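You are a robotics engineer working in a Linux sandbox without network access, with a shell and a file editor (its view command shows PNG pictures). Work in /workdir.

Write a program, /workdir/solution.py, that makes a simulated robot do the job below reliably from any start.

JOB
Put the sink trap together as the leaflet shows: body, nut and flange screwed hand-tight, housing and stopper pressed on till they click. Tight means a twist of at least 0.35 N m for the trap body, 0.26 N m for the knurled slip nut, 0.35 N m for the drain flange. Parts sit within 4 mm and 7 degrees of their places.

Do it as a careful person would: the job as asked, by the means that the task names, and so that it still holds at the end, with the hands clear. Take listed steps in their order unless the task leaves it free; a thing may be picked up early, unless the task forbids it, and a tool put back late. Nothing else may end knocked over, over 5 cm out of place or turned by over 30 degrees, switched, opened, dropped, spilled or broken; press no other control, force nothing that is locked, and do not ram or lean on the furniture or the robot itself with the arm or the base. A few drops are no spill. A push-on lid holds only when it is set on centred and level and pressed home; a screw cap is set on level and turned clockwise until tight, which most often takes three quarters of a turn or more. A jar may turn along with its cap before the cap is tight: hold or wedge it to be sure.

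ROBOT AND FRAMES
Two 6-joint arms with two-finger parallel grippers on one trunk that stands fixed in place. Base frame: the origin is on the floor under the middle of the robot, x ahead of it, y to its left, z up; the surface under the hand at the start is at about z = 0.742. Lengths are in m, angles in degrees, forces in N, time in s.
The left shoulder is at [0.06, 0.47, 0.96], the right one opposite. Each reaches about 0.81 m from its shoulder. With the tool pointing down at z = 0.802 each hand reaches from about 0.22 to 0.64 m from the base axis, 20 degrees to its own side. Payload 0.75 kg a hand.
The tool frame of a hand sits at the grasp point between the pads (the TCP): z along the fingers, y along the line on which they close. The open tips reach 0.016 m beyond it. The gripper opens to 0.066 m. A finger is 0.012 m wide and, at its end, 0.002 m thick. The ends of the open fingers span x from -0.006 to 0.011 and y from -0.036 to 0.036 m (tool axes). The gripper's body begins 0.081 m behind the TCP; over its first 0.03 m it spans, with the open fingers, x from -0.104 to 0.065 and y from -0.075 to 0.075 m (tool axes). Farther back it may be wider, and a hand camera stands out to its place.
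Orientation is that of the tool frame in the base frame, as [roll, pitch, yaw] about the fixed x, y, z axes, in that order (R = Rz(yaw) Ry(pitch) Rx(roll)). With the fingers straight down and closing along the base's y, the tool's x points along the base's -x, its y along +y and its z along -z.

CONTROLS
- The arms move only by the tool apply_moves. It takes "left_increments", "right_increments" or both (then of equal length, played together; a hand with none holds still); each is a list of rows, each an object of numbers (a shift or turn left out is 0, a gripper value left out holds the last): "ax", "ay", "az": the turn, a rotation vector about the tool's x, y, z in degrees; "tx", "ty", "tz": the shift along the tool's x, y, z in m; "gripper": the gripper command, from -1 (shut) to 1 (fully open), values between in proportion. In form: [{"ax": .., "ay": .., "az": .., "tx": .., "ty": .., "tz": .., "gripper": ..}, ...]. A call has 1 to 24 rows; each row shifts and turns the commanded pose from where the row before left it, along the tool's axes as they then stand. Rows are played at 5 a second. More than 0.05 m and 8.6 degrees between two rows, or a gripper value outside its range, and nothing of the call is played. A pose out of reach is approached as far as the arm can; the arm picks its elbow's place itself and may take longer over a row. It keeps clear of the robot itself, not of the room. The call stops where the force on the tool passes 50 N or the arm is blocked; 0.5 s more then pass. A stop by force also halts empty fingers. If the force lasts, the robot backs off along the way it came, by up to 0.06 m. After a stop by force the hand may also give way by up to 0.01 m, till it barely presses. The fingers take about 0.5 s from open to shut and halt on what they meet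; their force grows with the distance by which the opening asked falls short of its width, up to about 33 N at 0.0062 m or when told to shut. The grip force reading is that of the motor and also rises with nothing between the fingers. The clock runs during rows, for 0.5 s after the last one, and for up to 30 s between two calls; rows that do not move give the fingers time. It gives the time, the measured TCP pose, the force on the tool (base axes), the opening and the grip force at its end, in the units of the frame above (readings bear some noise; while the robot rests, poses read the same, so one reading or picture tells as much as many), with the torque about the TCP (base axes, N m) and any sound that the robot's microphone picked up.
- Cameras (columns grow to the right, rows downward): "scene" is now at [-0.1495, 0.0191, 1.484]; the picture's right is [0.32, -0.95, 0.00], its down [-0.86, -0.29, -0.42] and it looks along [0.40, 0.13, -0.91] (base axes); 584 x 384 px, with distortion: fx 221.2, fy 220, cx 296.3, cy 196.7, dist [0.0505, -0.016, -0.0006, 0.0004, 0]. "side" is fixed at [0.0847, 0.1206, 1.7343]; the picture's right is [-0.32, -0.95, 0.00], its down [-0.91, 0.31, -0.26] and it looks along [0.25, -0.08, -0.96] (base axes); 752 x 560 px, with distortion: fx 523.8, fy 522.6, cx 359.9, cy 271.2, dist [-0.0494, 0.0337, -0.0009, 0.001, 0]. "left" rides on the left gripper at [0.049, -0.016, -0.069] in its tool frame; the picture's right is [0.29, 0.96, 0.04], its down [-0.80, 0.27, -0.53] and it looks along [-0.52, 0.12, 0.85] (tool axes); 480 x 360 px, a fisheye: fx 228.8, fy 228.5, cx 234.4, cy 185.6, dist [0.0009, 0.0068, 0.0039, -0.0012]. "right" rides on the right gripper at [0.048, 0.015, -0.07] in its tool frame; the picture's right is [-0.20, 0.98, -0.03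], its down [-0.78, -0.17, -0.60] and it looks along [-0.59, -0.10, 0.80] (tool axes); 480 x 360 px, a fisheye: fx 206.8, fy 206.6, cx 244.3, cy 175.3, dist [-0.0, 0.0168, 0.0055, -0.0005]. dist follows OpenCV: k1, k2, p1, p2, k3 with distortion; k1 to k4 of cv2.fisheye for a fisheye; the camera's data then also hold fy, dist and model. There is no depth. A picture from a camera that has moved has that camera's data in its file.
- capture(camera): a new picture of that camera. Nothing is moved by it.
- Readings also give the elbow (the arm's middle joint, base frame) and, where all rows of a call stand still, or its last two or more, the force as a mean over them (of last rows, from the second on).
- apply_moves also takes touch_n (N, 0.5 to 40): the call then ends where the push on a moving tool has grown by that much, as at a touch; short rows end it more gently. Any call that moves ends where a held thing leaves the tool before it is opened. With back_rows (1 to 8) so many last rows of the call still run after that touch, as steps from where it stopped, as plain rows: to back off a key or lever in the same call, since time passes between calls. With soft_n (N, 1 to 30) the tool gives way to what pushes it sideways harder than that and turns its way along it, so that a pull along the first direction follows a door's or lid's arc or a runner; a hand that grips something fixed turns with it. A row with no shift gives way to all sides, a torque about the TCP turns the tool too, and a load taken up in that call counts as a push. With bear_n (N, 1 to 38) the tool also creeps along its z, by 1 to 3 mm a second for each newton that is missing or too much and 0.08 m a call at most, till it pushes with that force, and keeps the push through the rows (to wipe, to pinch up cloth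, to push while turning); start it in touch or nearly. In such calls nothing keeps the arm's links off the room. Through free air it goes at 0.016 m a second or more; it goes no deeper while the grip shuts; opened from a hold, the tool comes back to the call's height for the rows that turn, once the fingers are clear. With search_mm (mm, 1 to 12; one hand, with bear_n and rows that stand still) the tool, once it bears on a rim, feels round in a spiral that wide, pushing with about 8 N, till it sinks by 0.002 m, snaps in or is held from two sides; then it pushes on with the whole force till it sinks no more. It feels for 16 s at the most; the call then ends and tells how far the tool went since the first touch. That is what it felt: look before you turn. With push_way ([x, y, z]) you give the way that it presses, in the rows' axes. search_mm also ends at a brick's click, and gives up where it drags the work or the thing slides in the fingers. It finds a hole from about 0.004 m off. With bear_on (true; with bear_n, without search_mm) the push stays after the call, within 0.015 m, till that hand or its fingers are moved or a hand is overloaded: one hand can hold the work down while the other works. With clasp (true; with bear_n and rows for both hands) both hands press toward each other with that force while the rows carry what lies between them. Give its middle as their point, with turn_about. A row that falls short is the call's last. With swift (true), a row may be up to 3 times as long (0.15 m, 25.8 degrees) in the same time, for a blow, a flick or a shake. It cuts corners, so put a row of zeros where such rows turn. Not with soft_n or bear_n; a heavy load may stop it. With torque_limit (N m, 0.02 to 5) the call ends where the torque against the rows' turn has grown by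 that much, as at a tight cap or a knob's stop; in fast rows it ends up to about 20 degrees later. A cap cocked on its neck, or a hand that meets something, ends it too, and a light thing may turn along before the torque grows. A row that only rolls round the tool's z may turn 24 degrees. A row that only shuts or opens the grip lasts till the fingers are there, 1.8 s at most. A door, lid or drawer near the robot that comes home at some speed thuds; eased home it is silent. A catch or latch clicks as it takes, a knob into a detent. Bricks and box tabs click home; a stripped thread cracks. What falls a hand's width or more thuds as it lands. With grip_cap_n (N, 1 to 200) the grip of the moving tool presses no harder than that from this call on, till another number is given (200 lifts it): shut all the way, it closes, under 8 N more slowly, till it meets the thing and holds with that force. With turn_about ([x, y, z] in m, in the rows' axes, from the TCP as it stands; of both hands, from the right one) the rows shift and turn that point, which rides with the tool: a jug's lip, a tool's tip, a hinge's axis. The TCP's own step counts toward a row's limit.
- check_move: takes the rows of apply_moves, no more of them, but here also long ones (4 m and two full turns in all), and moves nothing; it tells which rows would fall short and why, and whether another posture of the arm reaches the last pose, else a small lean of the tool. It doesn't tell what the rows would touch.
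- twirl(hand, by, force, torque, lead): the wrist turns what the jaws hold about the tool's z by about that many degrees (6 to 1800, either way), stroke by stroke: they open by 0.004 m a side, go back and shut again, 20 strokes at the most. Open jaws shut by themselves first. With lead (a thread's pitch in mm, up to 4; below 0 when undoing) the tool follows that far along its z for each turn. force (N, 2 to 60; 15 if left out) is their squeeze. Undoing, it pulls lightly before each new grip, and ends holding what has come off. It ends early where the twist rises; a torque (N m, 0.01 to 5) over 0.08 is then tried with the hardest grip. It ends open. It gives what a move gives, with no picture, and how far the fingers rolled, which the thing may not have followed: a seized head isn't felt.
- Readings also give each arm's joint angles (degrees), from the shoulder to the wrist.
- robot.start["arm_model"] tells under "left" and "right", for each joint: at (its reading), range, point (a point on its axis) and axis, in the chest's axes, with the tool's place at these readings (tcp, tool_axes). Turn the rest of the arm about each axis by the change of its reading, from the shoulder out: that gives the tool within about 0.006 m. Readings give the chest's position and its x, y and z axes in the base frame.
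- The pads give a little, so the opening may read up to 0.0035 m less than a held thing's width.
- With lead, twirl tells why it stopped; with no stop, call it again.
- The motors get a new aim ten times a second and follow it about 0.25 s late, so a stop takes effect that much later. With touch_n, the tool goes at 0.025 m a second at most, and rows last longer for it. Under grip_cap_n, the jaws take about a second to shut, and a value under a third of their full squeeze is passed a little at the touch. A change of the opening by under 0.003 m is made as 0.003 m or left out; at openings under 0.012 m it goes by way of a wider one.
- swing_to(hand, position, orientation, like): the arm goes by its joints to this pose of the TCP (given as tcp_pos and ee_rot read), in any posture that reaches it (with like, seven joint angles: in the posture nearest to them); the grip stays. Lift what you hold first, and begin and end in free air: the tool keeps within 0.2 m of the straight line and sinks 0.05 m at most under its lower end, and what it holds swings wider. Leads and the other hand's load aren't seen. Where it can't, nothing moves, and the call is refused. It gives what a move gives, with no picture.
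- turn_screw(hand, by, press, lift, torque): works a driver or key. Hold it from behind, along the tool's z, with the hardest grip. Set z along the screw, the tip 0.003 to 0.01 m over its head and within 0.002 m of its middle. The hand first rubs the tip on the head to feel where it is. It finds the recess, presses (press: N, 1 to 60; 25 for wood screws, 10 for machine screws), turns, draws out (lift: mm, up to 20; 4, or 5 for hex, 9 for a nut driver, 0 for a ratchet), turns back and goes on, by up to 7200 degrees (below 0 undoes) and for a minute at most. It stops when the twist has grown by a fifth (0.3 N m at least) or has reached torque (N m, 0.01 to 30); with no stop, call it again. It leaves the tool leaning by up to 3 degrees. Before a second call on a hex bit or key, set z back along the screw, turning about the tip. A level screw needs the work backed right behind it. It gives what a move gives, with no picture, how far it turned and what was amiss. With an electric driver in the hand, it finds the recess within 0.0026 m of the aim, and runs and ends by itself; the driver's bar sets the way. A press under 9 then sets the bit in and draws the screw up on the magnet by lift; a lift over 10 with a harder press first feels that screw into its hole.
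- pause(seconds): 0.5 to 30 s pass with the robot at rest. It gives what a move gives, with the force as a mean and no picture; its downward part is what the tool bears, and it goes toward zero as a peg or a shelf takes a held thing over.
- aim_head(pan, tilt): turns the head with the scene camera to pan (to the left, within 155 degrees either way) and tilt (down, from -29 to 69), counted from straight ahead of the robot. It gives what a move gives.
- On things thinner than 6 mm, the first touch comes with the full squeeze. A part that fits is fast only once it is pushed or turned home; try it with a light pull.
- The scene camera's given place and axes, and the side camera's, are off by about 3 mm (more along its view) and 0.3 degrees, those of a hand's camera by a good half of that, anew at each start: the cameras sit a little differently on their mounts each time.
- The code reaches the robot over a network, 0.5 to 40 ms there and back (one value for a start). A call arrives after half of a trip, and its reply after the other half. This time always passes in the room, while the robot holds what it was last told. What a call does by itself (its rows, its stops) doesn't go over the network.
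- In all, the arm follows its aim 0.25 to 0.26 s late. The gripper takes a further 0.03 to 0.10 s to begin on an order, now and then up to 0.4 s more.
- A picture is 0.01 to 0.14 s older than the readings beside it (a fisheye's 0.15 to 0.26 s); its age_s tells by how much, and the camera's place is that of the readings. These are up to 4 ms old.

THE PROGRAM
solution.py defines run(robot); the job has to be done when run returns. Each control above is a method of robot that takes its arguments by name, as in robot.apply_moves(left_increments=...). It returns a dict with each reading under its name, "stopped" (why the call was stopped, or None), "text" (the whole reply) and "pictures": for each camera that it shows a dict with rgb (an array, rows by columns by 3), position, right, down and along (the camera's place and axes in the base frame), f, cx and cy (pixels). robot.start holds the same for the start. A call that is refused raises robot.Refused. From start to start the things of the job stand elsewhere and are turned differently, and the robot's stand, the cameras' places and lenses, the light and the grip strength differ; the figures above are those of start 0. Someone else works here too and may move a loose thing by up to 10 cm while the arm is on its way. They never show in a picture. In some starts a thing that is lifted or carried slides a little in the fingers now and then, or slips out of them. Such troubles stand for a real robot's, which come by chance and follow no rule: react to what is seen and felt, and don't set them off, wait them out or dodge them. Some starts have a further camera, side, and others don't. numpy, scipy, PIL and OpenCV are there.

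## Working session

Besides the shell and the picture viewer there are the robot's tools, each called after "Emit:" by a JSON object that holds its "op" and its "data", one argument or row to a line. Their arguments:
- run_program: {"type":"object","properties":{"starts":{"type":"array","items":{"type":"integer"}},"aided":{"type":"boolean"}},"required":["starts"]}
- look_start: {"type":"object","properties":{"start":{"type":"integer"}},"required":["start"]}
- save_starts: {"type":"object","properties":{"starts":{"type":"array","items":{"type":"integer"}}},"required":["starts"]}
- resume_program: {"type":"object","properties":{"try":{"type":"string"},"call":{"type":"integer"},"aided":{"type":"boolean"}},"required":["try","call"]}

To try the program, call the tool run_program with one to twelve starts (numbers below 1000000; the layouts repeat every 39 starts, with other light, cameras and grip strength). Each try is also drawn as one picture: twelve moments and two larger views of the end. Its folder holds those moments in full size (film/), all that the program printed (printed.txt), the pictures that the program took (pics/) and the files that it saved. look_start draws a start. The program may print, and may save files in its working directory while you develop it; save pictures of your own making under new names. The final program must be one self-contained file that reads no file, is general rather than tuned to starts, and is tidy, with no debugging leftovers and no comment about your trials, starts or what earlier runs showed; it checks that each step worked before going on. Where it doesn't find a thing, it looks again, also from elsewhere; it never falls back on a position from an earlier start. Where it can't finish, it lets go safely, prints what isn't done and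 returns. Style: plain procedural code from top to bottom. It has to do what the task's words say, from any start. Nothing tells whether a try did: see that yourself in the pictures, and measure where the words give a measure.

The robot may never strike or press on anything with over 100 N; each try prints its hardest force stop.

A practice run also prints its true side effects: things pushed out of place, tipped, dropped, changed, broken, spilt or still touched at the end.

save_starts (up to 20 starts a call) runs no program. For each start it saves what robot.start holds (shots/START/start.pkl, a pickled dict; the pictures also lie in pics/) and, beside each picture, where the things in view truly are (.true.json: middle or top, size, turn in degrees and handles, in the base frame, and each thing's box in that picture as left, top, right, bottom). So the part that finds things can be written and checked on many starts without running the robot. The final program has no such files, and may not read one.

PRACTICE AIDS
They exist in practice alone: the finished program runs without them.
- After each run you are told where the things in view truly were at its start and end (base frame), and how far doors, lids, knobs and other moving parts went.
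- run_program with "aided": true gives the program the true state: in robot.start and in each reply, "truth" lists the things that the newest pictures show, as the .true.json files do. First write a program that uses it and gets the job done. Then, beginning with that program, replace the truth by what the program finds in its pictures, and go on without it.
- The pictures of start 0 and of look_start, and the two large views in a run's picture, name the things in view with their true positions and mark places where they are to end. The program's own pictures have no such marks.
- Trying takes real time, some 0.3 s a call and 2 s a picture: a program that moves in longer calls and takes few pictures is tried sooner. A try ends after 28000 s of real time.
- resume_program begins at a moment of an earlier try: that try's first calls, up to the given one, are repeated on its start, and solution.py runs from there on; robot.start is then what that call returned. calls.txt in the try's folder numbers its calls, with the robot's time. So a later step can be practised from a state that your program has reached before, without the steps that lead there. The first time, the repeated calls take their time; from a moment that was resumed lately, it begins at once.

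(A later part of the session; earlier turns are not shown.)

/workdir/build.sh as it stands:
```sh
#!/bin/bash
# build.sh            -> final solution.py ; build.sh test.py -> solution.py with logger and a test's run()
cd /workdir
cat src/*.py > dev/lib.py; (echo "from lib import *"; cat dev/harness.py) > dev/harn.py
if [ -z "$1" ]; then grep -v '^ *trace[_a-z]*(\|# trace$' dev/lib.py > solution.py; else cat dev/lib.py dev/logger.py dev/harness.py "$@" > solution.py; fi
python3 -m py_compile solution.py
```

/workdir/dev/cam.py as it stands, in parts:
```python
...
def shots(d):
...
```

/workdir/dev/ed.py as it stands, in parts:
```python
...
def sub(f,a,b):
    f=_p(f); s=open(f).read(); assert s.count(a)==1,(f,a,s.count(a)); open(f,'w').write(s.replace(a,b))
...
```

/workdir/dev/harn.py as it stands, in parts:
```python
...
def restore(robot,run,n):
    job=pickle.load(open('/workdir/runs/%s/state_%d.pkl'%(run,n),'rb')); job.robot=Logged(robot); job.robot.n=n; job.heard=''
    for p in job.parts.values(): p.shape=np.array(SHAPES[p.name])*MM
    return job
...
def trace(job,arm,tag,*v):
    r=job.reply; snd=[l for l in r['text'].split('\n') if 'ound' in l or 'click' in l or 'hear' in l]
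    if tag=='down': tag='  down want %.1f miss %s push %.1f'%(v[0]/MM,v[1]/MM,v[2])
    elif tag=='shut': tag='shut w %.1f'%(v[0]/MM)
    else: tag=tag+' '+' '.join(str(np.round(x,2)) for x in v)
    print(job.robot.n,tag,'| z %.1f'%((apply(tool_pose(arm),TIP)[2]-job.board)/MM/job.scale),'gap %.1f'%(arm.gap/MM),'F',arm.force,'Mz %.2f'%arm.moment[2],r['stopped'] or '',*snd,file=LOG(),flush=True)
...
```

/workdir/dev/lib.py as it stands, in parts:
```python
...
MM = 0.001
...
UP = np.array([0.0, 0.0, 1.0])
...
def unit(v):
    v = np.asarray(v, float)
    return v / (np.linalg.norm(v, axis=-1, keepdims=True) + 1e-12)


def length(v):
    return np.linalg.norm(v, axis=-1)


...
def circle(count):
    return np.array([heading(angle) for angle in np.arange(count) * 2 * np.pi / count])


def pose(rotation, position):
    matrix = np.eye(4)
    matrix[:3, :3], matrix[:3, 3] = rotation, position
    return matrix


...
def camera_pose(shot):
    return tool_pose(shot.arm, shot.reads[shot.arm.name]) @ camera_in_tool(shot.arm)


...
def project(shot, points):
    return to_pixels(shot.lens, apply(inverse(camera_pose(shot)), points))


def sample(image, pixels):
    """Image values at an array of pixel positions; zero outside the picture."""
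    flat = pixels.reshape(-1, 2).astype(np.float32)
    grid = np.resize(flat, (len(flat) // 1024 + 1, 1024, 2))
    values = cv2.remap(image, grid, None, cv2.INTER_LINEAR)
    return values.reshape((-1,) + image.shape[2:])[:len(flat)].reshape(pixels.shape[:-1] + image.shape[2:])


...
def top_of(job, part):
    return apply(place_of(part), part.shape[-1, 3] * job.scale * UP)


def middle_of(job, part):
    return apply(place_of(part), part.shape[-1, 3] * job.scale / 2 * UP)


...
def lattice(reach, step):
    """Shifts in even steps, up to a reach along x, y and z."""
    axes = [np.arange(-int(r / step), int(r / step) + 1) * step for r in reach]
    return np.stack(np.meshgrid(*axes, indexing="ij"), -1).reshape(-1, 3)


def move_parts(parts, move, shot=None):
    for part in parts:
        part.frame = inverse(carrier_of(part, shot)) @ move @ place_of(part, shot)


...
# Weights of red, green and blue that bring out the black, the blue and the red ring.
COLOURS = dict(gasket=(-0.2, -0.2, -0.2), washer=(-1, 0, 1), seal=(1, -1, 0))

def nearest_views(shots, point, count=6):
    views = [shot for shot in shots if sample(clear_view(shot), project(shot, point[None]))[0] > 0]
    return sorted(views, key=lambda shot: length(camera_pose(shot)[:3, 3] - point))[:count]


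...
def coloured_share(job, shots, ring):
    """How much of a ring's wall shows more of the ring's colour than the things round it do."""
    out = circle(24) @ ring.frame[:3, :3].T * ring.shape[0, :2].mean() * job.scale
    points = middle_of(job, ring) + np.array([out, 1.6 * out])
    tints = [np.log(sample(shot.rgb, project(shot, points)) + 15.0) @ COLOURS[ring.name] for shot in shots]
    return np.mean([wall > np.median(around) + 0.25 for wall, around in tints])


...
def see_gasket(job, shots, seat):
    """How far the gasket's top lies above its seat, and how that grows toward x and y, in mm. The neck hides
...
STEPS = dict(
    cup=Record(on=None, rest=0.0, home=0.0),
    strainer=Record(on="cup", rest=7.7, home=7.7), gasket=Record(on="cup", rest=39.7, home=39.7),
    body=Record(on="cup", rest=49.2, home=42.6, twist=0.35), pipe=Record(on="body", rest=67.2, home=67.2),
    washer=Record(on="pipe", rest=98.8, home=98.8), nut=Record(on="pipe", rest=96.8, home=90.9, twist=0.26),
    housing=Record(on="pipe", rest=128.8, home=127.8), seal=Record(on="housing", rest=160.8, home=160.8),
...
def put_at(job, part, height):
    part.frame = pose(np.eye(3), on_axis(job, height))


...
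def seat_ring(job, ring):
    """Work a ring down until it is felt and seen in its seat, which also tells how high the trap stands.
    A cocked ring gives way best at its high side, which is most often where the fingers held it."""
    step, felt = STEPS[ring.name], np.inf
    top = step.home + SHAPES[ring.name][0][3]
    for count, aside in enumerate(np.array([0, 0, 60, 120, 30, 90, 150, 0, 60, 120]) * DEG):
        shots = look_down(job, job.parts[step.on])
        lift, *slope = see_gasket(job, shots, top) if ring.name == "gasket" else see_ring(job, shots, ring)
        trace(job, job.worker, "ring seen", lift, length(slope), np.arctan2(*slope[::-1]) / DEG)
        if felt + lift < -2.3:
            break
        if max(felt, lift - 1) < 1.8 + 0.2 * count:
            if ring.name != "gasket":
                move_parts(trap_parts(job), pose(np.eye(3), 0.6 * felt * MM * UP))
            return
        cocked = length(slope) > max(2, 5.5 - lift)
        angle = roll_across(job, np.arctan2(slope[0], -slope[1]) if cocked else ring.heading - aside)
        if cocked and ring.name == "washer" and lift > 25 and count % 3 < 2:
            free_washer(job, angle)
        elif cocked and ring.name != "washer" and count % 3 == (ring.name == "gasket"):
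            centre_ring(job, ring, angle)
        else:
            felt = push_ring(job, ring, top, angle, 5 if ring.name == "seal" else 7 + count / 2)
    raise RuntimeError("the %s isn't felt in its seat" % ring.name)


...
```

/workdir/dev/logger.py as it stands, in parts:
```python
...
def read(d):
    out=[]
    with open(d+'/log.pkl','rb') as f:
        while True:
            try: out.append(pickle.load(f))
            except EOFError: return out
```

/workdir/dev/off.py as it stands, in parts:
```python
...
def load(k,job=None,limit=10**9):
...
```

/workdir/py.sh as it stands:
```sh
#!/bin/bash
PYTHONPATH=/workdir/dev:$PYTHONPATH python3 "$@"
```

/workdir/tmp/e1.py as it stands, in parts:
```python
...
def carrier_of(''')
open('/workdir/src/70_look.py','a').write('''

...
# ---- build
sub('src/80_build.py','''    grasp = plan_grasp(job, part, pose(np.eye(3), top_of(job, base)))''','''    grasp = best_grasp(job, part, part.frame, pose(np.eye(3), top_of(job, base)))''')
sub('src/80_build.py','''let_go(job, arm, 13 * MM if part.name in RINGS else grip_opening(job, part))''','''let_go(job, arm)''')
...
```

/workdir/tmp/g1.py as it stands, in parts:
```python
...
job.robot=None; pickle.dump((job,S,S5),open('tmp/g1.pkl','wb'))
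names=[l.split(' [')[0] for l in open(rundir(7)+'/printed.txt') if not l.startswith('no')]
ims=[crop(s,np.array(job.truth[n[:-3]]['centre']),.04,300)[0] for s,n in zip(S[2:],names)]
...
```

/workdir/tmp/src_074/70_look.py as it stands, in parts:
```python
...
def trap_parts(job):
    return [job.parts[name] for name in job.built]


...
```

```bash
cd /workdir && cat > tmp/m1.py <<'E'
import cv2,sys,glob,numpy as np
d=sys.argv[1]; ims=[]
for n in sys.argv[2:]:
    f=glob.glob('/workdir/runs/%s/pics/%s_*.png'%(d,n))[0]; im=cv2.imread(f)[40:320,100:400]; im=cv2.resize(im,None,fx=1.4,fy=1.4,interpolation=cv2.INTER_CUBIC)
    cv2.putText(im,n,(5,20),0,0.7,(0,255,255),2); ims.append(im)
while len(ims)%4: ims.append(ims[0]*0)
cv2.imwrite('/workdir/tmp/m.png',np.vstack([np.hstack(ims[i:i+4]) for i in range(0,len(ims),4)]))
E
python3 tmp/m1.py 074_start122 659 661 678 696 710 712 741 743; sed -n 625,662p runs/074_start122/calls.txt | awk '{printf "%s:%s ",$1,$2}'; cat src/60_moves.py
```

```text
625:819.7 626:820.4 627:821.1 628:821.8 629:821.8 630:824.2 631:825.8 632:826.5 633:827.2 634:827.9 635:828.6 636:829.3 637:830.0 638:832.4 639:833.9 640:834.6 641:835.3 642:836.0 643:836.7 644:837.4 645:838.1 646:838.9 647:838.9 648:839.7 649:840.4 650:841.1 651:841.8 652:842.9 653:843.8 654:845.1 655:846.8 656:852.3 657:855.4 658:856.1 659:861.5 660:861.5 661:863.7 662:863.7 

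# ---------------------------------------------------------------- moving clear of things

TIP = np.array([4 * MM, 0, 16 * MM])
HAND_BOXES = np.array([[(-36, -76, -112), (31, 76, -75)], [(-112, -22, -136), (-36, 22, -96)],
                       [(36, -29, -92), (64, 29, -64)], [(-42, -42, -230), (42, 42, -112)]]) * MM


def hand_points(gap):
    """Points that fill the fingers, and points that fill the rest of the hand, in the tool's frame."""
    fingers = [hull[:4] * k + hull[4:] * (1 - k) for hull in finger_hulls(gap, 2.5 * MM) for k in np.linspace(0, 1, 5)]
    fingers += [(level[:2] + level[2:]) / 2 for level in fingers]
    boxes = [np.stack(np.meshgrid(*[np.linspace(a, b, int((b - a) / 0.022) + 2) for a, b in box.T]), -1)
             for box in HAND_BOXES]
    return np.vstack(fingers), np.vstack([box.reshape(-1, 3) for box in boxes])


def bulk(job, part):
    """Radius, bottom and top of cylinders that hold a part, whichever way the body's outlet points."""
    outlet = [(48 * MM, 13 * MM, 43 * MM)] * (part.name == "body")
    return np.array([*part.shape[:, 1:4], *outlet]) * job.scale


def load_points(job, arm):
    """Points round the held part, in the tool's frame."""
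    if not arm.holds:
        return np.zeros((0, 3))
    points = [radius * circle(12) + z * UP for radius, *ends in bulk(job, arm.holds) for z in ends]
    return apply(arm.holds.frame, np.vstack(points))


def distance_to(job, part, points):
    local = apply(inverse(place_of(part)), points)
    radius, low, high = bulk(job, part).T[:, :, None]
    gaps = np.stack([length(local[:, :2]) - radius, np.maximum(low - local[:, 2], local[:, 2] - high)], -1)
    return (length(np.maximum(gaps, 0)) + np.minimum(gaps.max(2), 0)).min()


def over_base(arm, tool):
    """How much higher the wrist is than the robot allows it to be near its own base."""
    x, _, z = apply(tool, -arm.hand * UP)
    return z - np.interp(x, (0.205, 0.235), (0.868, 0.76))


def clearance(job, arm, tool, gap, skip=(), load=None):
    """Room between a hand at this pose and everything round it. The fingers may reach down to the board,
    unless the hand is on its way, when the points of its load are given."""
    fingers, body = hand_points(gap)
    points = apply(tool, np.vstack([fingers, body] + ([] if load is None else [load])))
    lowest = points[len(fingers) * (load is None):, 2].min()
    x, _, z = apply(tool, body[body[:, 2] > -0.14]).T
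    room = [lowest - job.board - 8 * MM, job.scenery.query(points)[0].min() - 15 * MM,
            over_base(arm, tool) + 12 * MM, np.maximum(x - 0.166, z - 0.836).min()]
    return min(room + [distance_to(job, part, points) for part in job.parts.values()
                       if part.hand is None and part.name not in skip])


def nearest_posture(arm, tool, near):
    """Joint angles for a pose, raised over the base and drawn in toward the shoulder as far as needed."""
    tool = shifted(tool, max(-over_base(arm, tool), 0) * UP)
    inward = unit((arm.shoulder - tool[:3, 3]) * [1, 1, 0])
    for draw in np.arange(0, 0.2, 0.004):
        q = solve(arm, shifted(tool, inward * draw), near)
        if q is not None:
            return q
    raise RuntimeError("a pose is out of the %s arm's reach" % arm.name)


def eased(arm, first, last):
    """Joint angles from first to last, gently at both ends."""
    one, two = chain(arm, first)[0], chain(arm, last)[0]
    count = int(max(length(two[:3, 3] - one[:3, 3]) / (20 * MM), abs(last - first).max() / (6 * DEG))) + 1
    return [first + (last - first) * (1 - np.cos(np.pi * k / count)) / 2 for k in range(1, count + 1)]


def side_step(job, arm, tool):
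    """A pose beside this one from which the fingers and their load can go straight up past the body's outlet."""
    if "body" not in job.built:
        return tool
    body = job.parts["body"]
    radius, _, top = bulk(job, body)[-1]
    points = apply(tool, np.vstack([hand_points(arm.gap)[0], load_points(job, arm)])) - body.frame[:3, 3]
    under = points[points[:, 2] < top] * [1, 1, 0]
    if len(under) == 0 or length(under.mean(0)) < 25 * MM:
        return tool
    return shifted(tool, unit(under.mean(0)) * max(radius + 15 * MM - length(under).min(), 0))


def travel(job, arm, goal):
    """Go to a tool pose: up, across at the lowest height that clears everything, and down.
    Rows can't take the wrist through its straight posture, so there the arm swings by its joints."""
    first = true_angles(arm)
    last = nearest_posture(arm, goal, None)
    ends = [(side_step(job, arm, chain(arm, q)[0]), q) for q in (first, last)]
    out, down = [nearest_posture(arm, tool, q) for tool, q in ends]
    load = load_points(job, arm)
    for height in job.board + np.arange(0.04, 0.38, 0.03):
        up, over = [nearest_posture(arm, shifted(tool, UP * max(height - tool[2, 3], 0)), q) for tool, q in ends]
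        if all(clearance(job, arm, chain(arm, q)[0], arm.gap, load=load) > 10 * MM
               for q in [up] + eased(arm, up, over)):
            break
    stops = [first, out, up, over, down, last]
    path = [q for leg in zip(stops, stops[1:]) for q in eased(arm, *leg)]
    if any(q[4] * first[4] < 0 for q in path):
        path = [q for q in path if abs(q[4]) > 15 * DEG] + [last]
    rows = []
    for before, q in zip([first] + path, path):
        if before[4] * q[4] < 0:
            follow(job, arm, rows or [before], free=False)
            swing(job, arm, q)
            rows = []
        rows.append(q)
    follow(job, arm, rows)
    if length((tool_pose(arm) - chain(arm, last)[0])[:3, 3]) > 25 * MM:
        raise RuntimeError("the %s arm didn't get where it was sent" % arm.name)


def pressing(arm, q, force):
    """Further motor aim with which the fingertips press straight down."""
    return -jacobian(arm, q, apply(chain(arm, q)[0], TIP * UP))[2] * force / STIFFNESS


def work_point(arm):
    """The underside of the part in the hand, or else the fingertips, in the tool's frame."""
    return arm.holds.frame[:3, 3] if arm.holds else TIP


def miss_of(arm, goal):
    return apply(tool_pose(arm), work_point(arm)) - apply(goal, work_point(arm))


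def feed(job, arm, goal, most=4.0, way=-UP):
    """Go on straight to a pose in short steps, shortest at both ends, where touches are expected.
    Stops once the hand presses with the given force; returns the distance that is left."""
    miss = miss_of(arm, goal)
    first, left, lag, free, push = -miss @ way, -miss @ way, 0.0, -arm.force @ way, 0.0
    while left > 0.8 * MM and (lag < 2 * MM or push < most) and push < most + 5 and lag < 20 * MM:
        step = np.clip(0.4 * min(left, first - left) * (lag < 1.5 * MM and push < 2), 2 * MM, 6 * MM)
        step = min(step, max(left, 1.2 * MM))
        creep(job, arm, apply(tool_pose(arm), work_point(arm)), step * way, -0.6 * (miss + left * way))
        miss = miss_of(arm, goal)
        gone, left, push = left + miss @ way, -miss @ way, -arm.force @ way - free
        lag = max(lag + step - gone, 0) * (0.5 if gone > 0.5 * step else 1)
        free += 0.4 * push * (lag < 1 * MM)
        trace(job, arm, "down", step, miss, lag / MM)
    return left


def straight(job, arm, goal, free=False):
    """Go straight to a pose with the same orientation, gently at first."""
    shift = tool_pose(arm)[:3, 3] - goal[:3, 3]
    shares = 1 - np.linspace(0, 1, int(length(shift) / (7 * MM)) + 3)[1:] ** 1.5
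    follow(job, arm, [nearest_posture(arm, shifted(goal, shift * share), true_angles(arm)) for share in shares], free)


def rise(job, arm, height):
    straight(job, arm, shifted(tool_pose(arm), height * UP))


def run_up(arm, goal):
    """Where a descent to a pose begins: above it and a little aside, so that shoulder and elbow are already
    turning their way when the hand gets there."""
    _, axes, points = chain(arm, nearest_posture(arm, goal, None))
    swings = np.cross(axes[1:3], points[3] - points[1:3])
    return 18 * MM * UP + 0.7 * DEG * np.sign(UP @ np.linalg.pinv(swings)) @ swings


def line_up(job, arm, goal, slack=1 * MM):
    """Come down to a pose in free air; go up and come again if the hand ends beside it."""
    offset, start = np.zeros(3), run_up(arm, goal)
    for _ in range(3):
        if length(miss_of(arm, goal) - start) > 5 * MM:
            straight(job, arm, shifted(goal, start + offset))
        straight(job, arm, shifted(goal, 0.45 * start + offset), free=True)
        feed(job, arm, goal)
        if length(miss_of(arm, goal)[:2]) < slack:
            return
        offset = offset - miss_of(arm, goal) * [1, 1, 0]


def leaning(yaw, lean):
    """Orientation of a hand whose fingers point down and, by the lean, toward the heading yaw."""
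    return about(2, yaw) @ about(1, -lean) @ FINGERS_DOWN


def park(job, arm):
    if abs(true_angles(arm) - PARKED).max() > 5 * DEG:
        travel(job, arm, chain(arm, PARKED)[0])


def other_arm(job, arm):
    return job.arms[arm is job.arms[0]]
```

View /workdir/tmp/m.png

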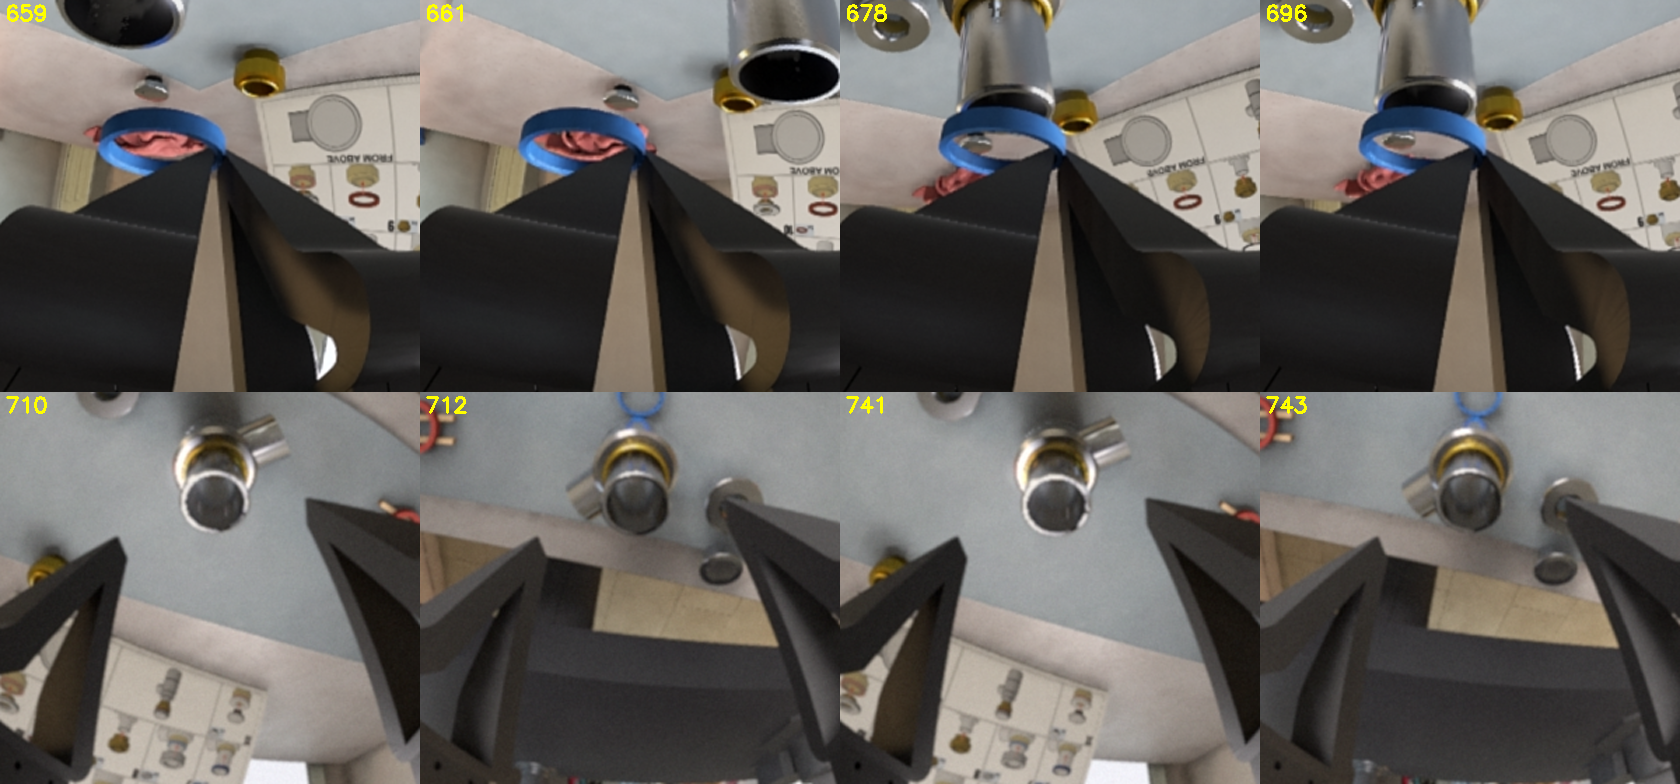

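```bash
cd /workdir && cat dev/off.py 2>/dev/null || find . -name off.py -not -path './runs/*' | xargs cat; cat src/30_cam.py; sed -n 1,40p src/40_parts.py; grep -n -A22 "^def behind\|^def in_sight" src/40_parts.py; grep -h "===== take \(washer\|gasket\|seal\)" runs/0[5-7]*_start{5,44,83}/trace.txt | cut -c1-150
```

```text
"""Offline helpers: load a run's log and pictures as the program had them."""
import sys,glob,pickle,json,time
sys.path.insert(0,'/workdir/dev')
from harn import *
from logger import read
from mont import mont
np.set_printoptions(precision=2,suppress=True,linewidth=220,sign=' ',floatmode='fixed')
def rundir(k):
    if isinstance(k,str) and "_" in k: return "/workdir/runs/%03d_start%s"%(int(k.split("_")[0]),k.split("_")[1])
    return glob.glob(f'/workdir/runs/{int(k):03d}_*')[0]
def load(k,job=None,limit=10**9):
    d=rundir(k); L=read(d); s=L[0][3]
    files=sorted((f for f in glob.glob(d+'/pics/*.png') if '/000_' not in f),key=lambda f:int(f.split('/')[-1].split('_')[0]))
    ncap=sum(x[1]=='capture' for x in L); files=files[len(files)-ncap:]
    if job is None: job=Record(arms=[make_arm(s,h) for h in('left','right')],truth={})
    shots=[];i=0; job.notes=[]; job.heard=''
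    for n,name,kw,r in L:
        if name.startswith('note:'): job.notes.append((n,name[5:],kw,len(shots)))
        for t in r.get('truth') or []: job.truth.setdefault(t['name'],t)
        if 'left_tcp_pos' in r: take_readings(job,r)
        if name=='capture':
            c=kw['camera']; f=files[i]; i+=1; assert f.endswith(c+'.png')
            if c not in('left','right'): continue
            if len(shots)>=limit: break
            r['pictures'][c]['rgb']=cv2.imread(f)[...,::-1]
            job.robot=Record(capture=lambda camera:r)
            sh=snap(job,job.arms[c=='right']); sh.n=n; sh.file=f; sh.truth={t['name']:t for t in r.get('truth') or []}; shots.append(sh)
    return job,shots
def crop(shot,c,half=.04,px=400,up=UP):
    """Pinhole view centred on point c; returns the picture and a projector."""
    C=camera_pose(shot); e=C[:3,3]; z=unit(c-e); x=unit(np.cross(z,up)); y=np.cross(z,x); d=length(c-e)
    g=(np.arange(px)-(px-1)/2)*2*half/px; a,b=np.meshgrid(g,g)
    uv=project(shot,c+a[...,None]*x+b[...,None]*y).astype('f4')
    im=cv2.remap(np.ascontiguousarray(shot.rgb[...,::-1]),uv,None,cv2.INTER_CUBIC)
    def pr(P):
        v=P-e; return np.stack([v@x,v@y],-1)/(v@z)[...,None]*d*px/2/half+(px-1)/2
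    return im,pr
def loadcal(k):
    job,shots=load(k,limit=28); e,reads,r=pickle.load(open(f'/workdir/tmp/cal_{k}.pkl','rb'))
    for a,x in zip(job.arms,e): a.errors=x
    for s,x in zip(shots,reads): s.reads[s.arm.name]=x
    job.cal=r; job.scale=SCALES[int(k.split('_')[1])]
    return job,shots
def overlay(job,shot,parts,half=.04,px=300,others=(),c=None):
    F=place_of(parts[0],shot); c=apply(F,UP*parts[0].shape[-1,3]*job.scale*.6) if c is None else c
    im,pr=crop(shot,c,half,px,up=np.array([.01,0,1]))
    for p in parts:
        e=edges_near(job,shot,p,[*parts,*others]); w,_=likeness(e,.6)
        for u,k in zip(pr(e.points),w): cv2.circle(im,np.round(u*16).astype(int).tolist(),14,(0,255,0) if k>.3 else (255,0,255),-1,cv2.LINE_AA,4)
    return im
def views(shots,p,n=8):
    c=p.frame[:3,3]+UP*p.shape[-1,3]
    v=[s for s in shots if sample(clear_view(s),project(s,c[None]))[0]>0]
    return sorted(v,key=lambda s:length(camera_pose(s)[:3,3]-c))[:n]


# ---------------------------------------------------------------- cameras

def snap(job, arm):
    """Take a picture with a hand's camera and keep the readings that go with it."""
    lens = job.robot.capture(camera=arm.name)["pictures"][arm.name]
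    told = pose(Rotation.from_matrix(np.array([lens["right"], lens["down"], lens["along"]]).T).as_matrix(),
                lens["position"])
    arm.lens = lens
    if arm.mount is None:
        arm.mount = inverse(chain(arm, arm.read)[0]) @ told
    return Record(arm=arm, lens=lens, rgb=np.ascontiguousarray(lens["rgb"], np.uint8), gap=arm.gap,
                  reads={each.name: each.read.copy() for each in job.arms}, smooth=None, clear=None, maps={})


def camera_in_tool(arm):
    return pose(turn(arm.errors[12:]) @ arm.mount[:3, :3], arm.mount[:3, 3] + arm.errors[9:12])


def camera_pose(shot):
    return tool_pose(shot.arm, shot.reads[shot.arm.name]) @ camera_in_tool(shot.arm)


def to_pixels(lens, points):
    """Fisheye projection of points given in the camera's frame."""
    across = np.hypot(points[..., 0], points[..., 1]) + 1e-12
    angle = np.arctan2(across, points[..., 2])
    bent = angle * np.polyval(np.r_[lens["dist"][3::-1], 1], np.minimum(angle, 1.5) ** 2)
    return points[..., :2] * (bent / across)[..., None] * [lens["f"], lens["fy"]] + [lens["cx"], lens["cy"]]


def to_rays(lens, pixels):
    flat = (np.asarray(pixels, float) - [lens["cx"], lens["cy"]]) / [lens["f"], lens["fy"]]
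    bent = angle = length(flat)[..., None]
    for _ in range(8):
        angle = bent / np.polyval(np.r_[lens["dist"][3::-1], 1], np.minimum(angle, 1.5) ** 2)
    return np.concatenate([unit(flat) * np.sin(angle), np.cos(angle)], -1)


def project(shot, points):
    return to_pixels(shot.lens, apply(inverse(camera_pose(shot)), points))


def sample(image, pixels):
    """Image values at an array of pixel positions; zero outside the picture."""
    flat = pixels.reshape(-1, 2).astype(np.float32)
    grid = np.resize(flat, (len(flat) // 1024 + 1, 1024, 2))
    values = cv2.remap(image, grid, None, cv2.INTER_LINEAR)
    return values.reshape((-1,) + image.shape[2:])[:len(flat)].reshape(pixels.shape[:-1] + image.shape[2:])


# ---------------------------------------------------------------- parts

# Each part is a stack of tubes, in mm at the nominal size:
# inner radius, outer radius, bottom, top, and the bevels of the top's inner and outer edge.
SHAPES = {
    "cup": [(18.8, 27, 1, 40, 0, 0), (18.8, 22.5, 40, 52, 0.7, 0.8)],
    "strainer": [(14, 17.2, 0, 17.5, 0, 0), (0, 2.5, 17.5, 41.5, 0, 0), (0, 6.4, 41.5, 55.3, 0, 0)],
    "gasket": [(23.2, 27, 0, 3, 0, 0)],
    "body": [(16.5, 27, 0, 44, 0, 3.7), (16.5, 20, 44, 56, 0.7, 0.8)],
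    "pipe": [(13, 16, 0, 75, 0.6, 0.6)],
    "washer": [(16.7, 19.5, 0, 6, 0, 0)],
    "nut": [(16.4, 24.8, 0, 18, 0, 1.1)],
    "housing": [(16.4, 20, 0, 16, 0, 0), (16.4, 26.7, 16, 33, 0, 0), (16.4, 19.7, 33, 39, 0.7, 0.7)],
    "seal": [(20.5, 27, 0, 7, 0, 0)],
    "flange": [(12.5, 16, 0, 13.5, 0, 0), (12.5, 29, 13.5, 21, 1, 1)],
    "stopper": [(0, 11.8, 0, 15, 0, 0), (0, 23.7, 15, 23.2, 0, 1)],
}
RINGS = ("gasket", "washer", "seal")
EDGE_STEPS = np.arange(-12, 12.1, 0.5)
# Shares of a part's outline that the pictures must bear out for it to count as found, and as beyond doubt.
FOUND = 0.24
SURE = 0.35


def make_part(name, frame):
    """frame: the middle of the part's underside, in the base frame or, while a hand holds it, in the tool's."""
    return Record(name=name, shape=np.array(SHAPES[name]) * MM, frame=frame, hand=None, heading=0.0, turned=0.0)


def copy_at(part, frame):
    return Record(name=part.name, shape=part.shape, frame=frame, hand=None)


def carrier_of(part, shot=None):
    return np.eye(4) if part.hand is None else tool_pose(part.hand, shot and shot.reads[part.hand.name])


def place_of(part, shot=None):
59:def behind(tubes, points, eye):
60-    """Which of the points the tubes hide from the eye; all in the tubes' frame."""
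61-    solids = np.vstack([tubes[:, :4] - tubes[:, 5:] * [0, 0, 0, 1],
62-                        tubes[:, :4] + tubes[:, [4, 5, 5, 5]] * [1, -1, 0, 0]])
63-    inner, outer, low, high = (solids + np.array([1, -1, 1, -1]) * 0.15 * MM).T[:, :, None]
64-    way = eye - points + 1e-9
65-    ends = np.sort(np.clip([(low - points[:, 2]) / way[:, 2], (high - points[:, 2]) / way[:, 2]], 0, 1), 0)
66-    closest = np.clip(-(points * way)[:, :2].sum(1) / (way ** 2)[:, :2].sum(1), *ends)
67-    radius = length(points[:, :2] + np.array([*ends, closest])[..., None] * way[:, :2])
68-    return np.any((ends[1] > ends[0]) & (radius[2] < outer) & (radius.max(0) > inner), 0)
69-
70-
71-def seen_shape(part):
72-    """A part's tubes as they show; a ring's rounded edges make it look thinner than it is."""
73-    return part.shape + np.array([0, 0, 0.5, -0.4, 0, 0]) * MM * (part.name in RINGS)
74-
75-
76-def rims(part):
77-    """Radius and height of the circular edges that show on a part, at the nominal size."""
78-    if part.name in RINGS:
79-        return np.array([(r, z) for r in part.shape[0, :2] for z in seen_shape(part)[0, 2:4]])
80-    found = set()
81-    for inner, _, _, high, bevel, _ in part.shape[part.shape[:, 0] > 0][-1:]:
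--
124:def in_sight(job, shot, part, others, spacing):
125-    """The part's outline in the base frame, without what the fingers and other parts hide."""
126-    frame, eye = place_of(part, shot), camera_pose(shot)[:3, 3]
127-    points, ways = outline(job, part, apply(inverse(frame), eye), spacing)
128-    points = apply(frame, points)
129-    seen = sample(clear_view(shot), project(shot, points)) > 0
130-    for other in others:
131-        into = inverse(place_of(other, shot))
132-        apart = angle_between(-apply(into, eye), into[:3, :3] @ (frame[:3, 3] - eye))
133-        if other is not part and apart * length(apply(into, eye)) < 0.11:
134-            seen &= ~behind(other.shape * job.scale, apply(into, points), apply(into, eye))
135-    return points[seen], ways[seen] @ frame[:3, :3].T
136-
137-
138-def edges_near(job, shot, part, others=(), spacing=2 * MM):
139-    """Follow a part's outline through a picture. Gives its points, how the picture's outline shifts
140-    crosswise when they move, and where and how strong the edges are that lie beside each."""
141-    points, ways = in_sight(job, shot, part, others, spacing)
142-    nudged = project(shot, points[:, None] + 0.1 * MM * np.eye(4, 3, -1))
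143-    pixels, slope = nudged[:, 0], (nudged[:, 1:] - nudged[:, :1]) / (0.1 * MM)
144-    along = np.einsum("ni,nij->nj", ways, slope)
145-    across = unit(along)[:, ::-1] * [1, -1]
146-    grid = pixels[:, None] + across[:, None] * EDGE_STEPS[:, None]
184 ===== take gasket left 30.0 102.16 -61.98 1.71 | z 347.5 gap 66.0 F [ 1.40 -1.30 -1.80] Mz 0.02 
829 ===== take washer left 30.0 92.58 -62.67 2.37 | z 346.7 gap 44.6 F [ 3.30  1.00  1.20] Mz 0.00 
1315 ===== take seal right 20.0 404.75 49.26 1.49 | z 190.3 gap 48.2 F [ 0.70  0.90 -2.40] Mz -0.01 
184 ===== take gasket left 30.0 102.11 -61.96 1.63 | z 346.0 gap 66.0 F [ 1.10  0.10 -2.00] Mz -0.01 
699 ===== take washer left 30.0 92.62 -61.79 2.06 | z 347.2 gap 44.8 F [ 4.00  0.40  1.00] Mz -0.01 
1143 ===== take seal right 30.0 404.7 49.7 1.58 | z 190.0 gap 48.2 F [ 0.10  0.50 -2.60] Mz -0.02 grep: runs/0[5-7]*_start5/trace.txt: No such file or directory
```

```bash
cd /workdir && cat > tmp/c1.py <<'E'
from off import *
import re
def tint_of(job,shots,ring):
    res=[]
    for shot in shots:
        out=circle(36); out=out[out@unit((camera_pose(shot)[:3,3]-top_of(job,ring))*[1,1,0])>0.3]
        points=top_of(job,ring)+out*ring.shape[0,:2].mean()*job.scale+lattice((0,0,4*MM),1*MM)[:,None]
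        tints=np.log(shot.rgb+np.float32(15))@np.float32(COLOURS[ring.name])
        res.append(np.median(sample(tints,project(shot,points)).max(0))-np.median(tints))
    return res
for d in sorted(glob.glob('/workdir/runs/06[5-7]_*')+glob.glob('/workdir/runs/07[13]_*')):
    k='%d_%s'%(int(d.split('/')[-1][:3]),d.split('start')[-1])
    cp={m[0]:int(m[1]) for m in re.findall(r'(\w+) done at \d+ s checkpoint (\d+)',open(d+'/printed.txt').read())}
    if 'seal' not in cp: continue
    try: _,shots=load(k)
    except Exception as e: print(k,'skip'); continue
    line=k
    for ring,before in (('gasket','strainer'),('washer','pipe'),('seal','housing')):
        line+=' | '+ring[0]
        for st in (ring,before):
            job=pickle.load(open(d+'/state_%d.pkl'%cp[st],'rb'))
            S=[s for s in shots if s.n<=cp[st]][-2:]
            for s in S: s.arm=job.arms[s.arm.name=='right']
            part=job.parts[ring]; put_at(job,part,STEPS[ring].home)
            line+=' %5.2f %5.2f ;'%tuple(tint_of(job,S,part))
    print(line,flush=True)
E
./build.sh tmp/t0.py; time ./py.sh tmp/c1.py
```

```text
65_50 | g  0.73  0.22 ;  0.67  0.15 ; | w  0.40  0.85 ; -0.39 -0.92 ; | s  0.73  0.56 ;  0.14  0.19 ;
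65_51 | g  0.63  0.26 ;  0.20  0.06 ; | w  0.69  0.85 ; -0.61 -0.92 ; | s  0.67  0.71 ;  0.17  0.27 ;
65_78 | g  0.59  0.45 ;  0.10  0.21 ; | w  0.68  0.89 ; -0.64 -0.88 ; | s  0.64  0.67 ;  0.26  0.28 ;
65_79 | g  0.75  0.18 ;  0.69  0.18 ; | w  0.68  0.83 ; -0.60 -0.72 ; | s  0.70  0.71 ;  0.18  0.26 ;
65_80 | g  0.77  0.11 ;  0.61 -0.06 ; | w  0.52  0.74 ; -0.47 -0.90 ; | s  0.77  0.50 ;  0.26  0.29 ;
65_81 | g  0.69  0.41 ;  0.29  0.31 ; | w  0.62  0.83 ; -0.64 -0.95 ; | s  0.67  0.69 ;  0.16  0.19 ;
65_82 | g  0.63  0.34 ; -0.12  0.27 ; | w  0.63  0.99 ; -0.52 -0.86 ; | s  0.62  0.70 ;  0.14  0.33 ;
65_83 | g  0.76  0.18 ;  0.70  0.12 ; | w  0.82  0.74 ; -0.73 -0.82 ; | s  0.56  0.48 ;  0.19  0.23 ;
65_84 | g  0.59  0.20 ; -0.28  0.14 ; | w  0.50  0.78 ; -0.25 -0.65 ; | s  0.63  0.68 ; -0.02  0.19 ;
66_100 | g  0.67  0.28 ;  0.39  0.14 ; | w  0.68  0.99 ; -0.47 -0.95 ; | s  0.73  0.75 ;  0.21  0.27 ;
66_101 | g  0.52  0.36 ;  0.32  0.15 ; | w  0.76  0.82 ; -0.64 -0.80 ; | s  0.82  0.85 ;  0.17  0.21 ;
66_86 | g  0.51  0.29 ;  0.47  0.37 ; | w  0.61  0.76 ; -0.67 -0.78 ; | s  0.73  0.60 ;  0.30  0.31 ;
66_90 | g  0.64  0.25 ; -0.10  0.21 ; | w  0.65  1.00 ; -0.38 -0.96 ; | s  0.49  0.55 ; -0.00  0.34 ;
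66_93 | g  0.21  0.06 ;  0.12 -0.02 ; | w  0.67  0.59 ; -0.90 -1.11 ; | s  0.48  0.45 ;  0.04  0.20 ;
66_97 | g  0.62  0.18 ;  0.38  0.11 ; | w  0.48  0.85 ; -0.58 -1.01 ; | s  0.70  0.66 ;  0.02  0.25 ;
67_85 | g  0.41  0.33 ;  0.34  0.28 ; | w  0.69  0.86 ; -0.73 -0.92 ; | s  0.75  0.80 ;  0.24  0.27 ;
67_87 | g  0.72  0.19 ;  0.30  0.19 ; | w  0.52  0.87 ; -0.29 -0.93 ; | s  0.74  0.49 ;  0.04  0.36 ;
67_88 | g  0.31  0.30 ;  0.42  0.15 ; | w  0.72  0.65 ; -0.57 -0.63 ; | s  0.73  0.78 ;  0.26  0.26 ;
67_89 | g  0.67  0.33 ;  0.15  0.23 ; | w  0.59  1.14 ; -0.47 -0.73 ; | s  0.66  0.77 ;  0.29  0.36 ;
67_91 | g  0.54  0.19 ;  0.26  0.13 ; | w  0.57  0.89 ; -0.44 -1.03 ; | s  0.74  0.80 ;  0.01  0.27 ;
67_92 | g  0.75  0.39 ; -0.08  0.28 ; | w  0.61  0.85 ; -0.50 -0.66 ; | s  0.63  0.72 ;  0.04  0.23 ;
67_93 | g  0.25  0.05 ;  0.17 -0.00 ; | w  0.71  0.65 ; -1.07 -1.08 ; | s  0.47  0.40 ;  0.01  0.21 ;
67_94 | g  0.27  0.21 ;  0.23  0.14 ; | w  0.74  0.77 ; -0.61 -0.89 ; | s  0.64  0.60 ;  0.22  0.24 ;
67_95 | g  0.36  0.29 ;  0.42  0.27 ; | w  0.66  0.62 ; -0.67 -0.70 ; | s  0.68  0.72 ;  0.22  0.23 ;
67_97 | g  0.61  0.23 ;  0.30  0.10 ; | w  0.67  0.86 ; -0.41 -0.97 ; | s  0.70  0.67 ; -0.01  0.25 ;
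71_33 | g  0.56  0.31 ;  0.46  0.30 ; | w  0.70  0.82 ; -0.69 -0.69 ; | s  0.67  0.69 ;  0.24  0.24 ;
71_36 | g  0.75  0.26 ;  0.54  0.18 ; | w  0.80  1.01 ; -0.79 -0.93 ; | s  0.70  0.71 ;  0.15  0.26 ;
73_29 | g  0.62  0.27 ;  0.37  0.27 ; | w  0.58  0.76 ; -0.36 -0.73 ; | s  0.86  0.86 ;  0.21  0.24 ;
73_33 | g  0.53  0.34 ;  0.47  0.31 ; | w  0.71  0.92 ; -0.67 -0.71 ; | s  0.68  0.68 ;  0.25  0.23 ;
73_68 | g  0.59  0.34 ;  0.41  0.27 ; | w  0.85  0.89 ; -0.74 -0.75 ; | s  0.94  0.97 ;  0.23  0.24 ;
73_72 | g  0.51  0.12 ;  0.39  0.29 ; | w  0.71  0.91 ; -0.81 -1.22 ; | s  0.54  0.48 ;  0.19  0.23 ;
real	0m56.528s
user	0m46.876s
sys	0m1.822s
```

```bash
cd /workdir && python3 - <<'E'
s=open('tmp/c1.py').read()
s=s.replace("import re\n","import re\nOLD=COLOURS['seal']; NEW=(1,-1.6,0.6)\n")
s=s.replace("(('gasket','strainer'),('washer','pipe'),('seal','housing'))","(('gasket','strainer'),('seal','housing'))")
s=s.replace("            line+=' %5.2f %5.2f ;'%tuple(tint_of(job,S,part))\n","""            COLOURS['seal']=NEW
            if ring=='seal': line+=' %5.2f ;'%np.mean(tint_of(job,S,part))
            else:
                g=see_gasket(job,S,42.7); line+=' %4.1f %4.1f ;'%(g[0],length(g[1:]))
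    job=pickle.load(open(sorted(glob.glob(d+'/state_*.pkl'),key=lambda f:int(f.split('_')[-1][:-4]))[0],'rb'))
    S=shots[:28]
    for s in S: s.arm=job.arms[s.arm.name=='right']
    V=nearest_views(S,middle_of(job,job.parts['seal'])); line+=' | share'
    for w in (OLD,NEW):
        COLOURS['seal']=w; line+=' %.2f'%coloured_share(job,V,job.parts['seal'])
""")
open('tmp/c2.py','w').write(s)
E
./py.sh tmp/c2.py; grep -h "ring felt\|ring seen\|===== take" runs/06[5-7]_*/trace.txt runs/073*/trace.txt | python3 -c "
import sys,re,collections
cur=None;res=collections.defaultdict(list);f=None
for l in sys.stdin:
    w=l.split()
    if 'take' in l: cur=w[3];f=None
    elif 'felt' in l: f=float(w[3])
    elif f is not None: res[cur].append(round(f+float(w[3]),1))
for k,v in res.items(): print(k,sorted(v)[:12],sorted(v)[len(v)//2])
"
```

```text
65_50 | g  2.5  1.6 ;  0.0  2.0 ; | s  0.68 ; -0.33 ; | share 1.00 1.00
65_51 | g  1.0  1.6 ; -1.0  2.0 ; | s  0.63 ; -0.19 ; | share 0.93 0.92
65_78 | g  1.5  2.5 ; -1.0  1.0 ; | s  0.44 ; -0.12 ; | share 1.00 1.00
65_79 | g  2.0  1.8 ; -0.5  2.0 ; | s  0.68 ; -0.19 ; | share 1.00 1.00
65_80 | g  0.5  3.2 ; -1.5  1.6 ; | s  0.69 ; -0.07 ; | share 0.94 0.94
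65_81 | g  0.5  3.6 ; -1.5  1.4 ; | s  0.50 ; -0.22 ; | share 1.00 1.00
65_82 | g  1.5  2.0 ; -0.5  2.0 ; | s  0.46 ; -0.24 ; | share 0.91 0.90
65_83 | g  1.5  1.4 ; -0.5  1.0 ; | s  0.45 ; -0.38 ; | share 0.97 0.97
65_84 | g  1.5  2.1 ; -1.0  2.0 ; | s  0.62 ; -0.27 ; | share 1.00 1.00
66_100 | g  1.5  2.5 ;  0.0  2.5 ; | s  0.61 ; -0.21 ; | share 1.00 1.00
66_101 | g  1.5  2.0 ; -1.5  1.1 ; | s  0.70 ; -0.45 ; | share 1.00 1.00
66_86 | g  1.0  3.4 ; -1.5  1.0 ; | s  0.71 ; -0.10 ; | share 1.00 1.00
66_90 | g  1.0  2.2 ; -1.5  1.5 ; | s  0.49 ; -0.22 ; | share 0.94 0.94
66_93 | g  1.0  1.1 ; -2.0  0.7 ; | s  0.40 ; -0.64 ; | share 1.00 1.00
66_97 | g  0.5  3.0 ; -0.5  2.5 ; | s  0.53 ; -0.23 ; | share 1.00 1.00
67_85 | g  2.0  1.4 ; -1.5  1.5 ; | s  0.74 ; -0.38 ; | share 0.94 0.94
67_87 | g  1.0  3.4 ; -1.0  1.6 ; | s  0.68 ; -0.25 ; | share 1.00 1.00
67_88 | g  1.0  2.5 ; -2.0  1.0 ; | s  0.85 ; -0.29 ; | share 0.95 0.95
67_89 | g  1.5  2.1 ; -0.5  2.2 ; | s  0.73 ; -0.22 ; | share 1.00 1.00
67_91 | g  1.5  1.8 ; -0.5  2.5 ; | s  0.46 ; -0.33 ; | share 1.00 1.00
67_92 | g  2.0  1.6 ; -1.0  0.7 ; | s  0.54 ; -0.14 ; | share 0.97 0.97
67_93 | g  0.5  3.4 ; -2.0  0.7 ; | s  0.37 ; -0.64 ; | share 1.00 1.00
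67_94 | g  1.5  2.5 ; -1.0  1.6 ; | s  0.47 ; -0.30 ; | share 0.95 0.94
67_95 | g  1.5  1.5 ; -1.5  1.1 ; | s  0.67 ; -0.20 ; | share 1.00 1.00
67_97 | g  1.5  2.0 ; -0.5  2.5 ; | s  0.53 ; -0.23 ; | share 1.00 1.00
71_33 | g  0.5  3.4 ; -2.0  1.1 ; | s  0.54 ; -0.09 ; | share 0.97 0.97
71_36 | g  2.0  0.0 ; -0.5  2.7 ; | s  0.45 ; -0.26 ; | share 0.96 0.96
73_29 | g  1.5  0.7 ; -1.5  1.6 ; | s  0.90 ; -0.08 ; | share 1.00 1.00
73_33 | g  1.0  2.8 ; -1.5  1.6 ; | s  0.55 ; -0.09 ; | share 0.97 0.97
73_68 | g  1.0  2.2 ; -2.0  0.7 ; | s  1.05 ; -0.31 ; | share 0.99 0.99
73_72 | g  1.0  2.7 ; -2.0  1.1 ; | s  0.46 ; -0.29 ; | share 0.97 0.97
gasket [-0.8, -0.7, -0.4, -0.1, 0.5, 0.5, 0.8, 0.9, 0.9, 1.1, 1.1, 1.1] 1.7
washer [-2.0, -1.8, -1.7, -1.6, -1.1, -1.0, -0.8, -0.8, -0.3, -0.3, -0.1, 0.2] 0.6
seal [-1.1, -0.3, -0.3, -0.2, -0.1, 0.0, 0.0, 0.2, 0.2, 0.2, 0.3, 0.3] 0.6
```

```bash
cd /workdir && cat > tmp/e.py <<'E'
import sys; sys.path.insert(0,'/workdir/dev')
from ed import *
sub('55_find','seal=(1, -1, 0))','seal=(1, -1.6, 0.6))')
open('/workdir/src/70_look.py','a').write('''

def shows_colour(job, shots, ring):
    """Whether the washer's or the seal's colour shows on the near side of its seat, in place of the bare brass."""
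    excess = []
    for shot in shots:
        out = circle(36)[circle(36) @ unit((camera_pose(shot)[:3, 3] - top_of(job, ring)) * [1, 1, 0]) > 0.3]
        wall = top_of(job, ring) + out * ring.shape[0, :2].mean() * job.scale
        tints = np.float32(np.log(shot.rgb + 15.0) @ COLOURS[ring.name])
        on_wall = sample(tints, project(shot, wall + lattice((0, 0, 4 * MM), 1 * MM)[:, None])).max(0)
        excess.append(np.median(on_wall) - np.median(tints))
    trace(job, job.worker, "colour", *excess)
    return np.mean(excess) > 0.12
''')
sub('80_build','''        if felt + lift < -2.3:
            break
        if max(felt, lift - 1) < 1.8 + 0.2 * count:
            if ring.name != "gasket":
                move_parts(trap_parts(job), pose(np.eye(3), 0.6 * felt * MM * UP))
            return
''','''        if max(felt, lift - 1) < 1.8 + 0.2 * count:
            if ring.name == "gasket" and felt + lift > -1.8:
                return
            if ring.name != "gasket" and shows_colour(job, shots, ring):
                return move_parts(trap_parts(job), pose(np.eye(3), 0.6 * felt * MM * UP))
            raise RuntimeError("the %s's seat is bare" % ring.name)
''')
E
python3 tmp/e.py; ./build.sh tmp/t0.py
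```

```text
(no output)
```

Emit:
{"op": "run_program", "data": {
  "starts": [122],
  "aided": true
}}

```text
start 122: the program ran to its end; ended at 1892 s after 1523 calls; force stops 0; side effects: none; picture: runs/075_start122/film.png
truly, at the start (base frame, m): trap cup middle [0.473, -0.094, 0.761], turned -72.0 degrees; hair strainer middle [0.36, -0.012, 0.763], turned -67.0 degrees; black gasket middle [0.399, 0.25, 0.745], turned -98.0 degrees; inlet pipe middle [0.563, 0.1, 0.772], turned 41.0 degrees; blue slip washer middle [0.389, 0.168, 0.746], turned -112.0 degrees; red basin seal middle [0.386, 0.094, 0.747], turned 92.0 degrees; trap body middle [0.46, -0.261, 0.763], turned 32.0 degrees; knurled slip nut middle [0.265, -0.219, 0.743], turned -146.0 degrees; brass drain housing middle [0.54, -0.257, 0.755], turned 100.0 degrees; drain flange middle [0.334, -0.208, 0.746], turned -24.0 degrees; pop-up stopper middle [0.483, -0.393, 0.743], turned 84.0 degrees; plumbing board middle [0.435, -0.032, 0.737], turned -96.0 degrees; sink trap leaflet middle [0.748, -0.153, 0.863], turned -105.0 degrees; coral towel middle [0.564, -0.584, 0.752], its own corners [[0.536, -0.467, 0.736], [0.486, -0.57, 0.737], [0.453, -0.687, 0.738], [0.565, -0.49, 0.773]], 29% lying open
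truly, at the end (base frame, m): trap cup middle [0.376, -0.107, 0.761], turned -134.0 degrees; hair strainer middle [0.378, -0.108, 0.77], turned -176.0 degrees; black gasket middle [0.376, -0.108, 0.776], turned 1.0 degrees; inlet pipe middle [0.376, -0.108, 0.836], turned -51.0 degrees; blue slip washer middle [0.376, -0.107, 0.834], turned 43.0 degrees; red basin seal middle [0.376, -0.108, 0.894], turned 95.0 degrees; trap body middle [0.379, -0.098, 0.804], turned -18.0 degrees; knurled slip nut middle [0.376, -0.107, 0.832], turned 23.0 degrees; brass drain housing middle [0.376, -0.108, 0.877], turned 104.0 degrees; drain flange middle [0.376, -0.108, 0.894], turned -78.0 degrees; pop-up stopper middle [0.376, -0.108, 0.901], turned 124.0 degrees; coral towel middle [0.564, -0.584, 0.752], its own corners [[0.536, -0.467, 0.736], [0.486, -0.57, 0.737], [0.453, -0.687, 0.738], [0.565, -0.49, 0.773]], 29% lying open
off [ 2.81 -2.02  0.29] worst 1.4 scale 0.966 checkpoint 104
cup done at 213 s checkpoint 146
strainer done at 267 s checkpoint 201
gasket done at 387 s checkpoint 287
body: the right arm was stopped: stopped in row 1 (right hand): the held thing left the tool; the commanded pose is now the measured one
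   at call 381
body done at 816 s checkpoint 607
pipe done at 898 s checkpoint 668
washer done at 1012 s checkpoint 750
nut done at 1342 s checkpoint 1044
housing done at 1423 s checkpoint 1119
seal done at 1503 s checkpoint 1186
flange done at 1795 s checkpoint 1446
stopper done at 1876 s checkpoint 1515
The trap is put together.
```

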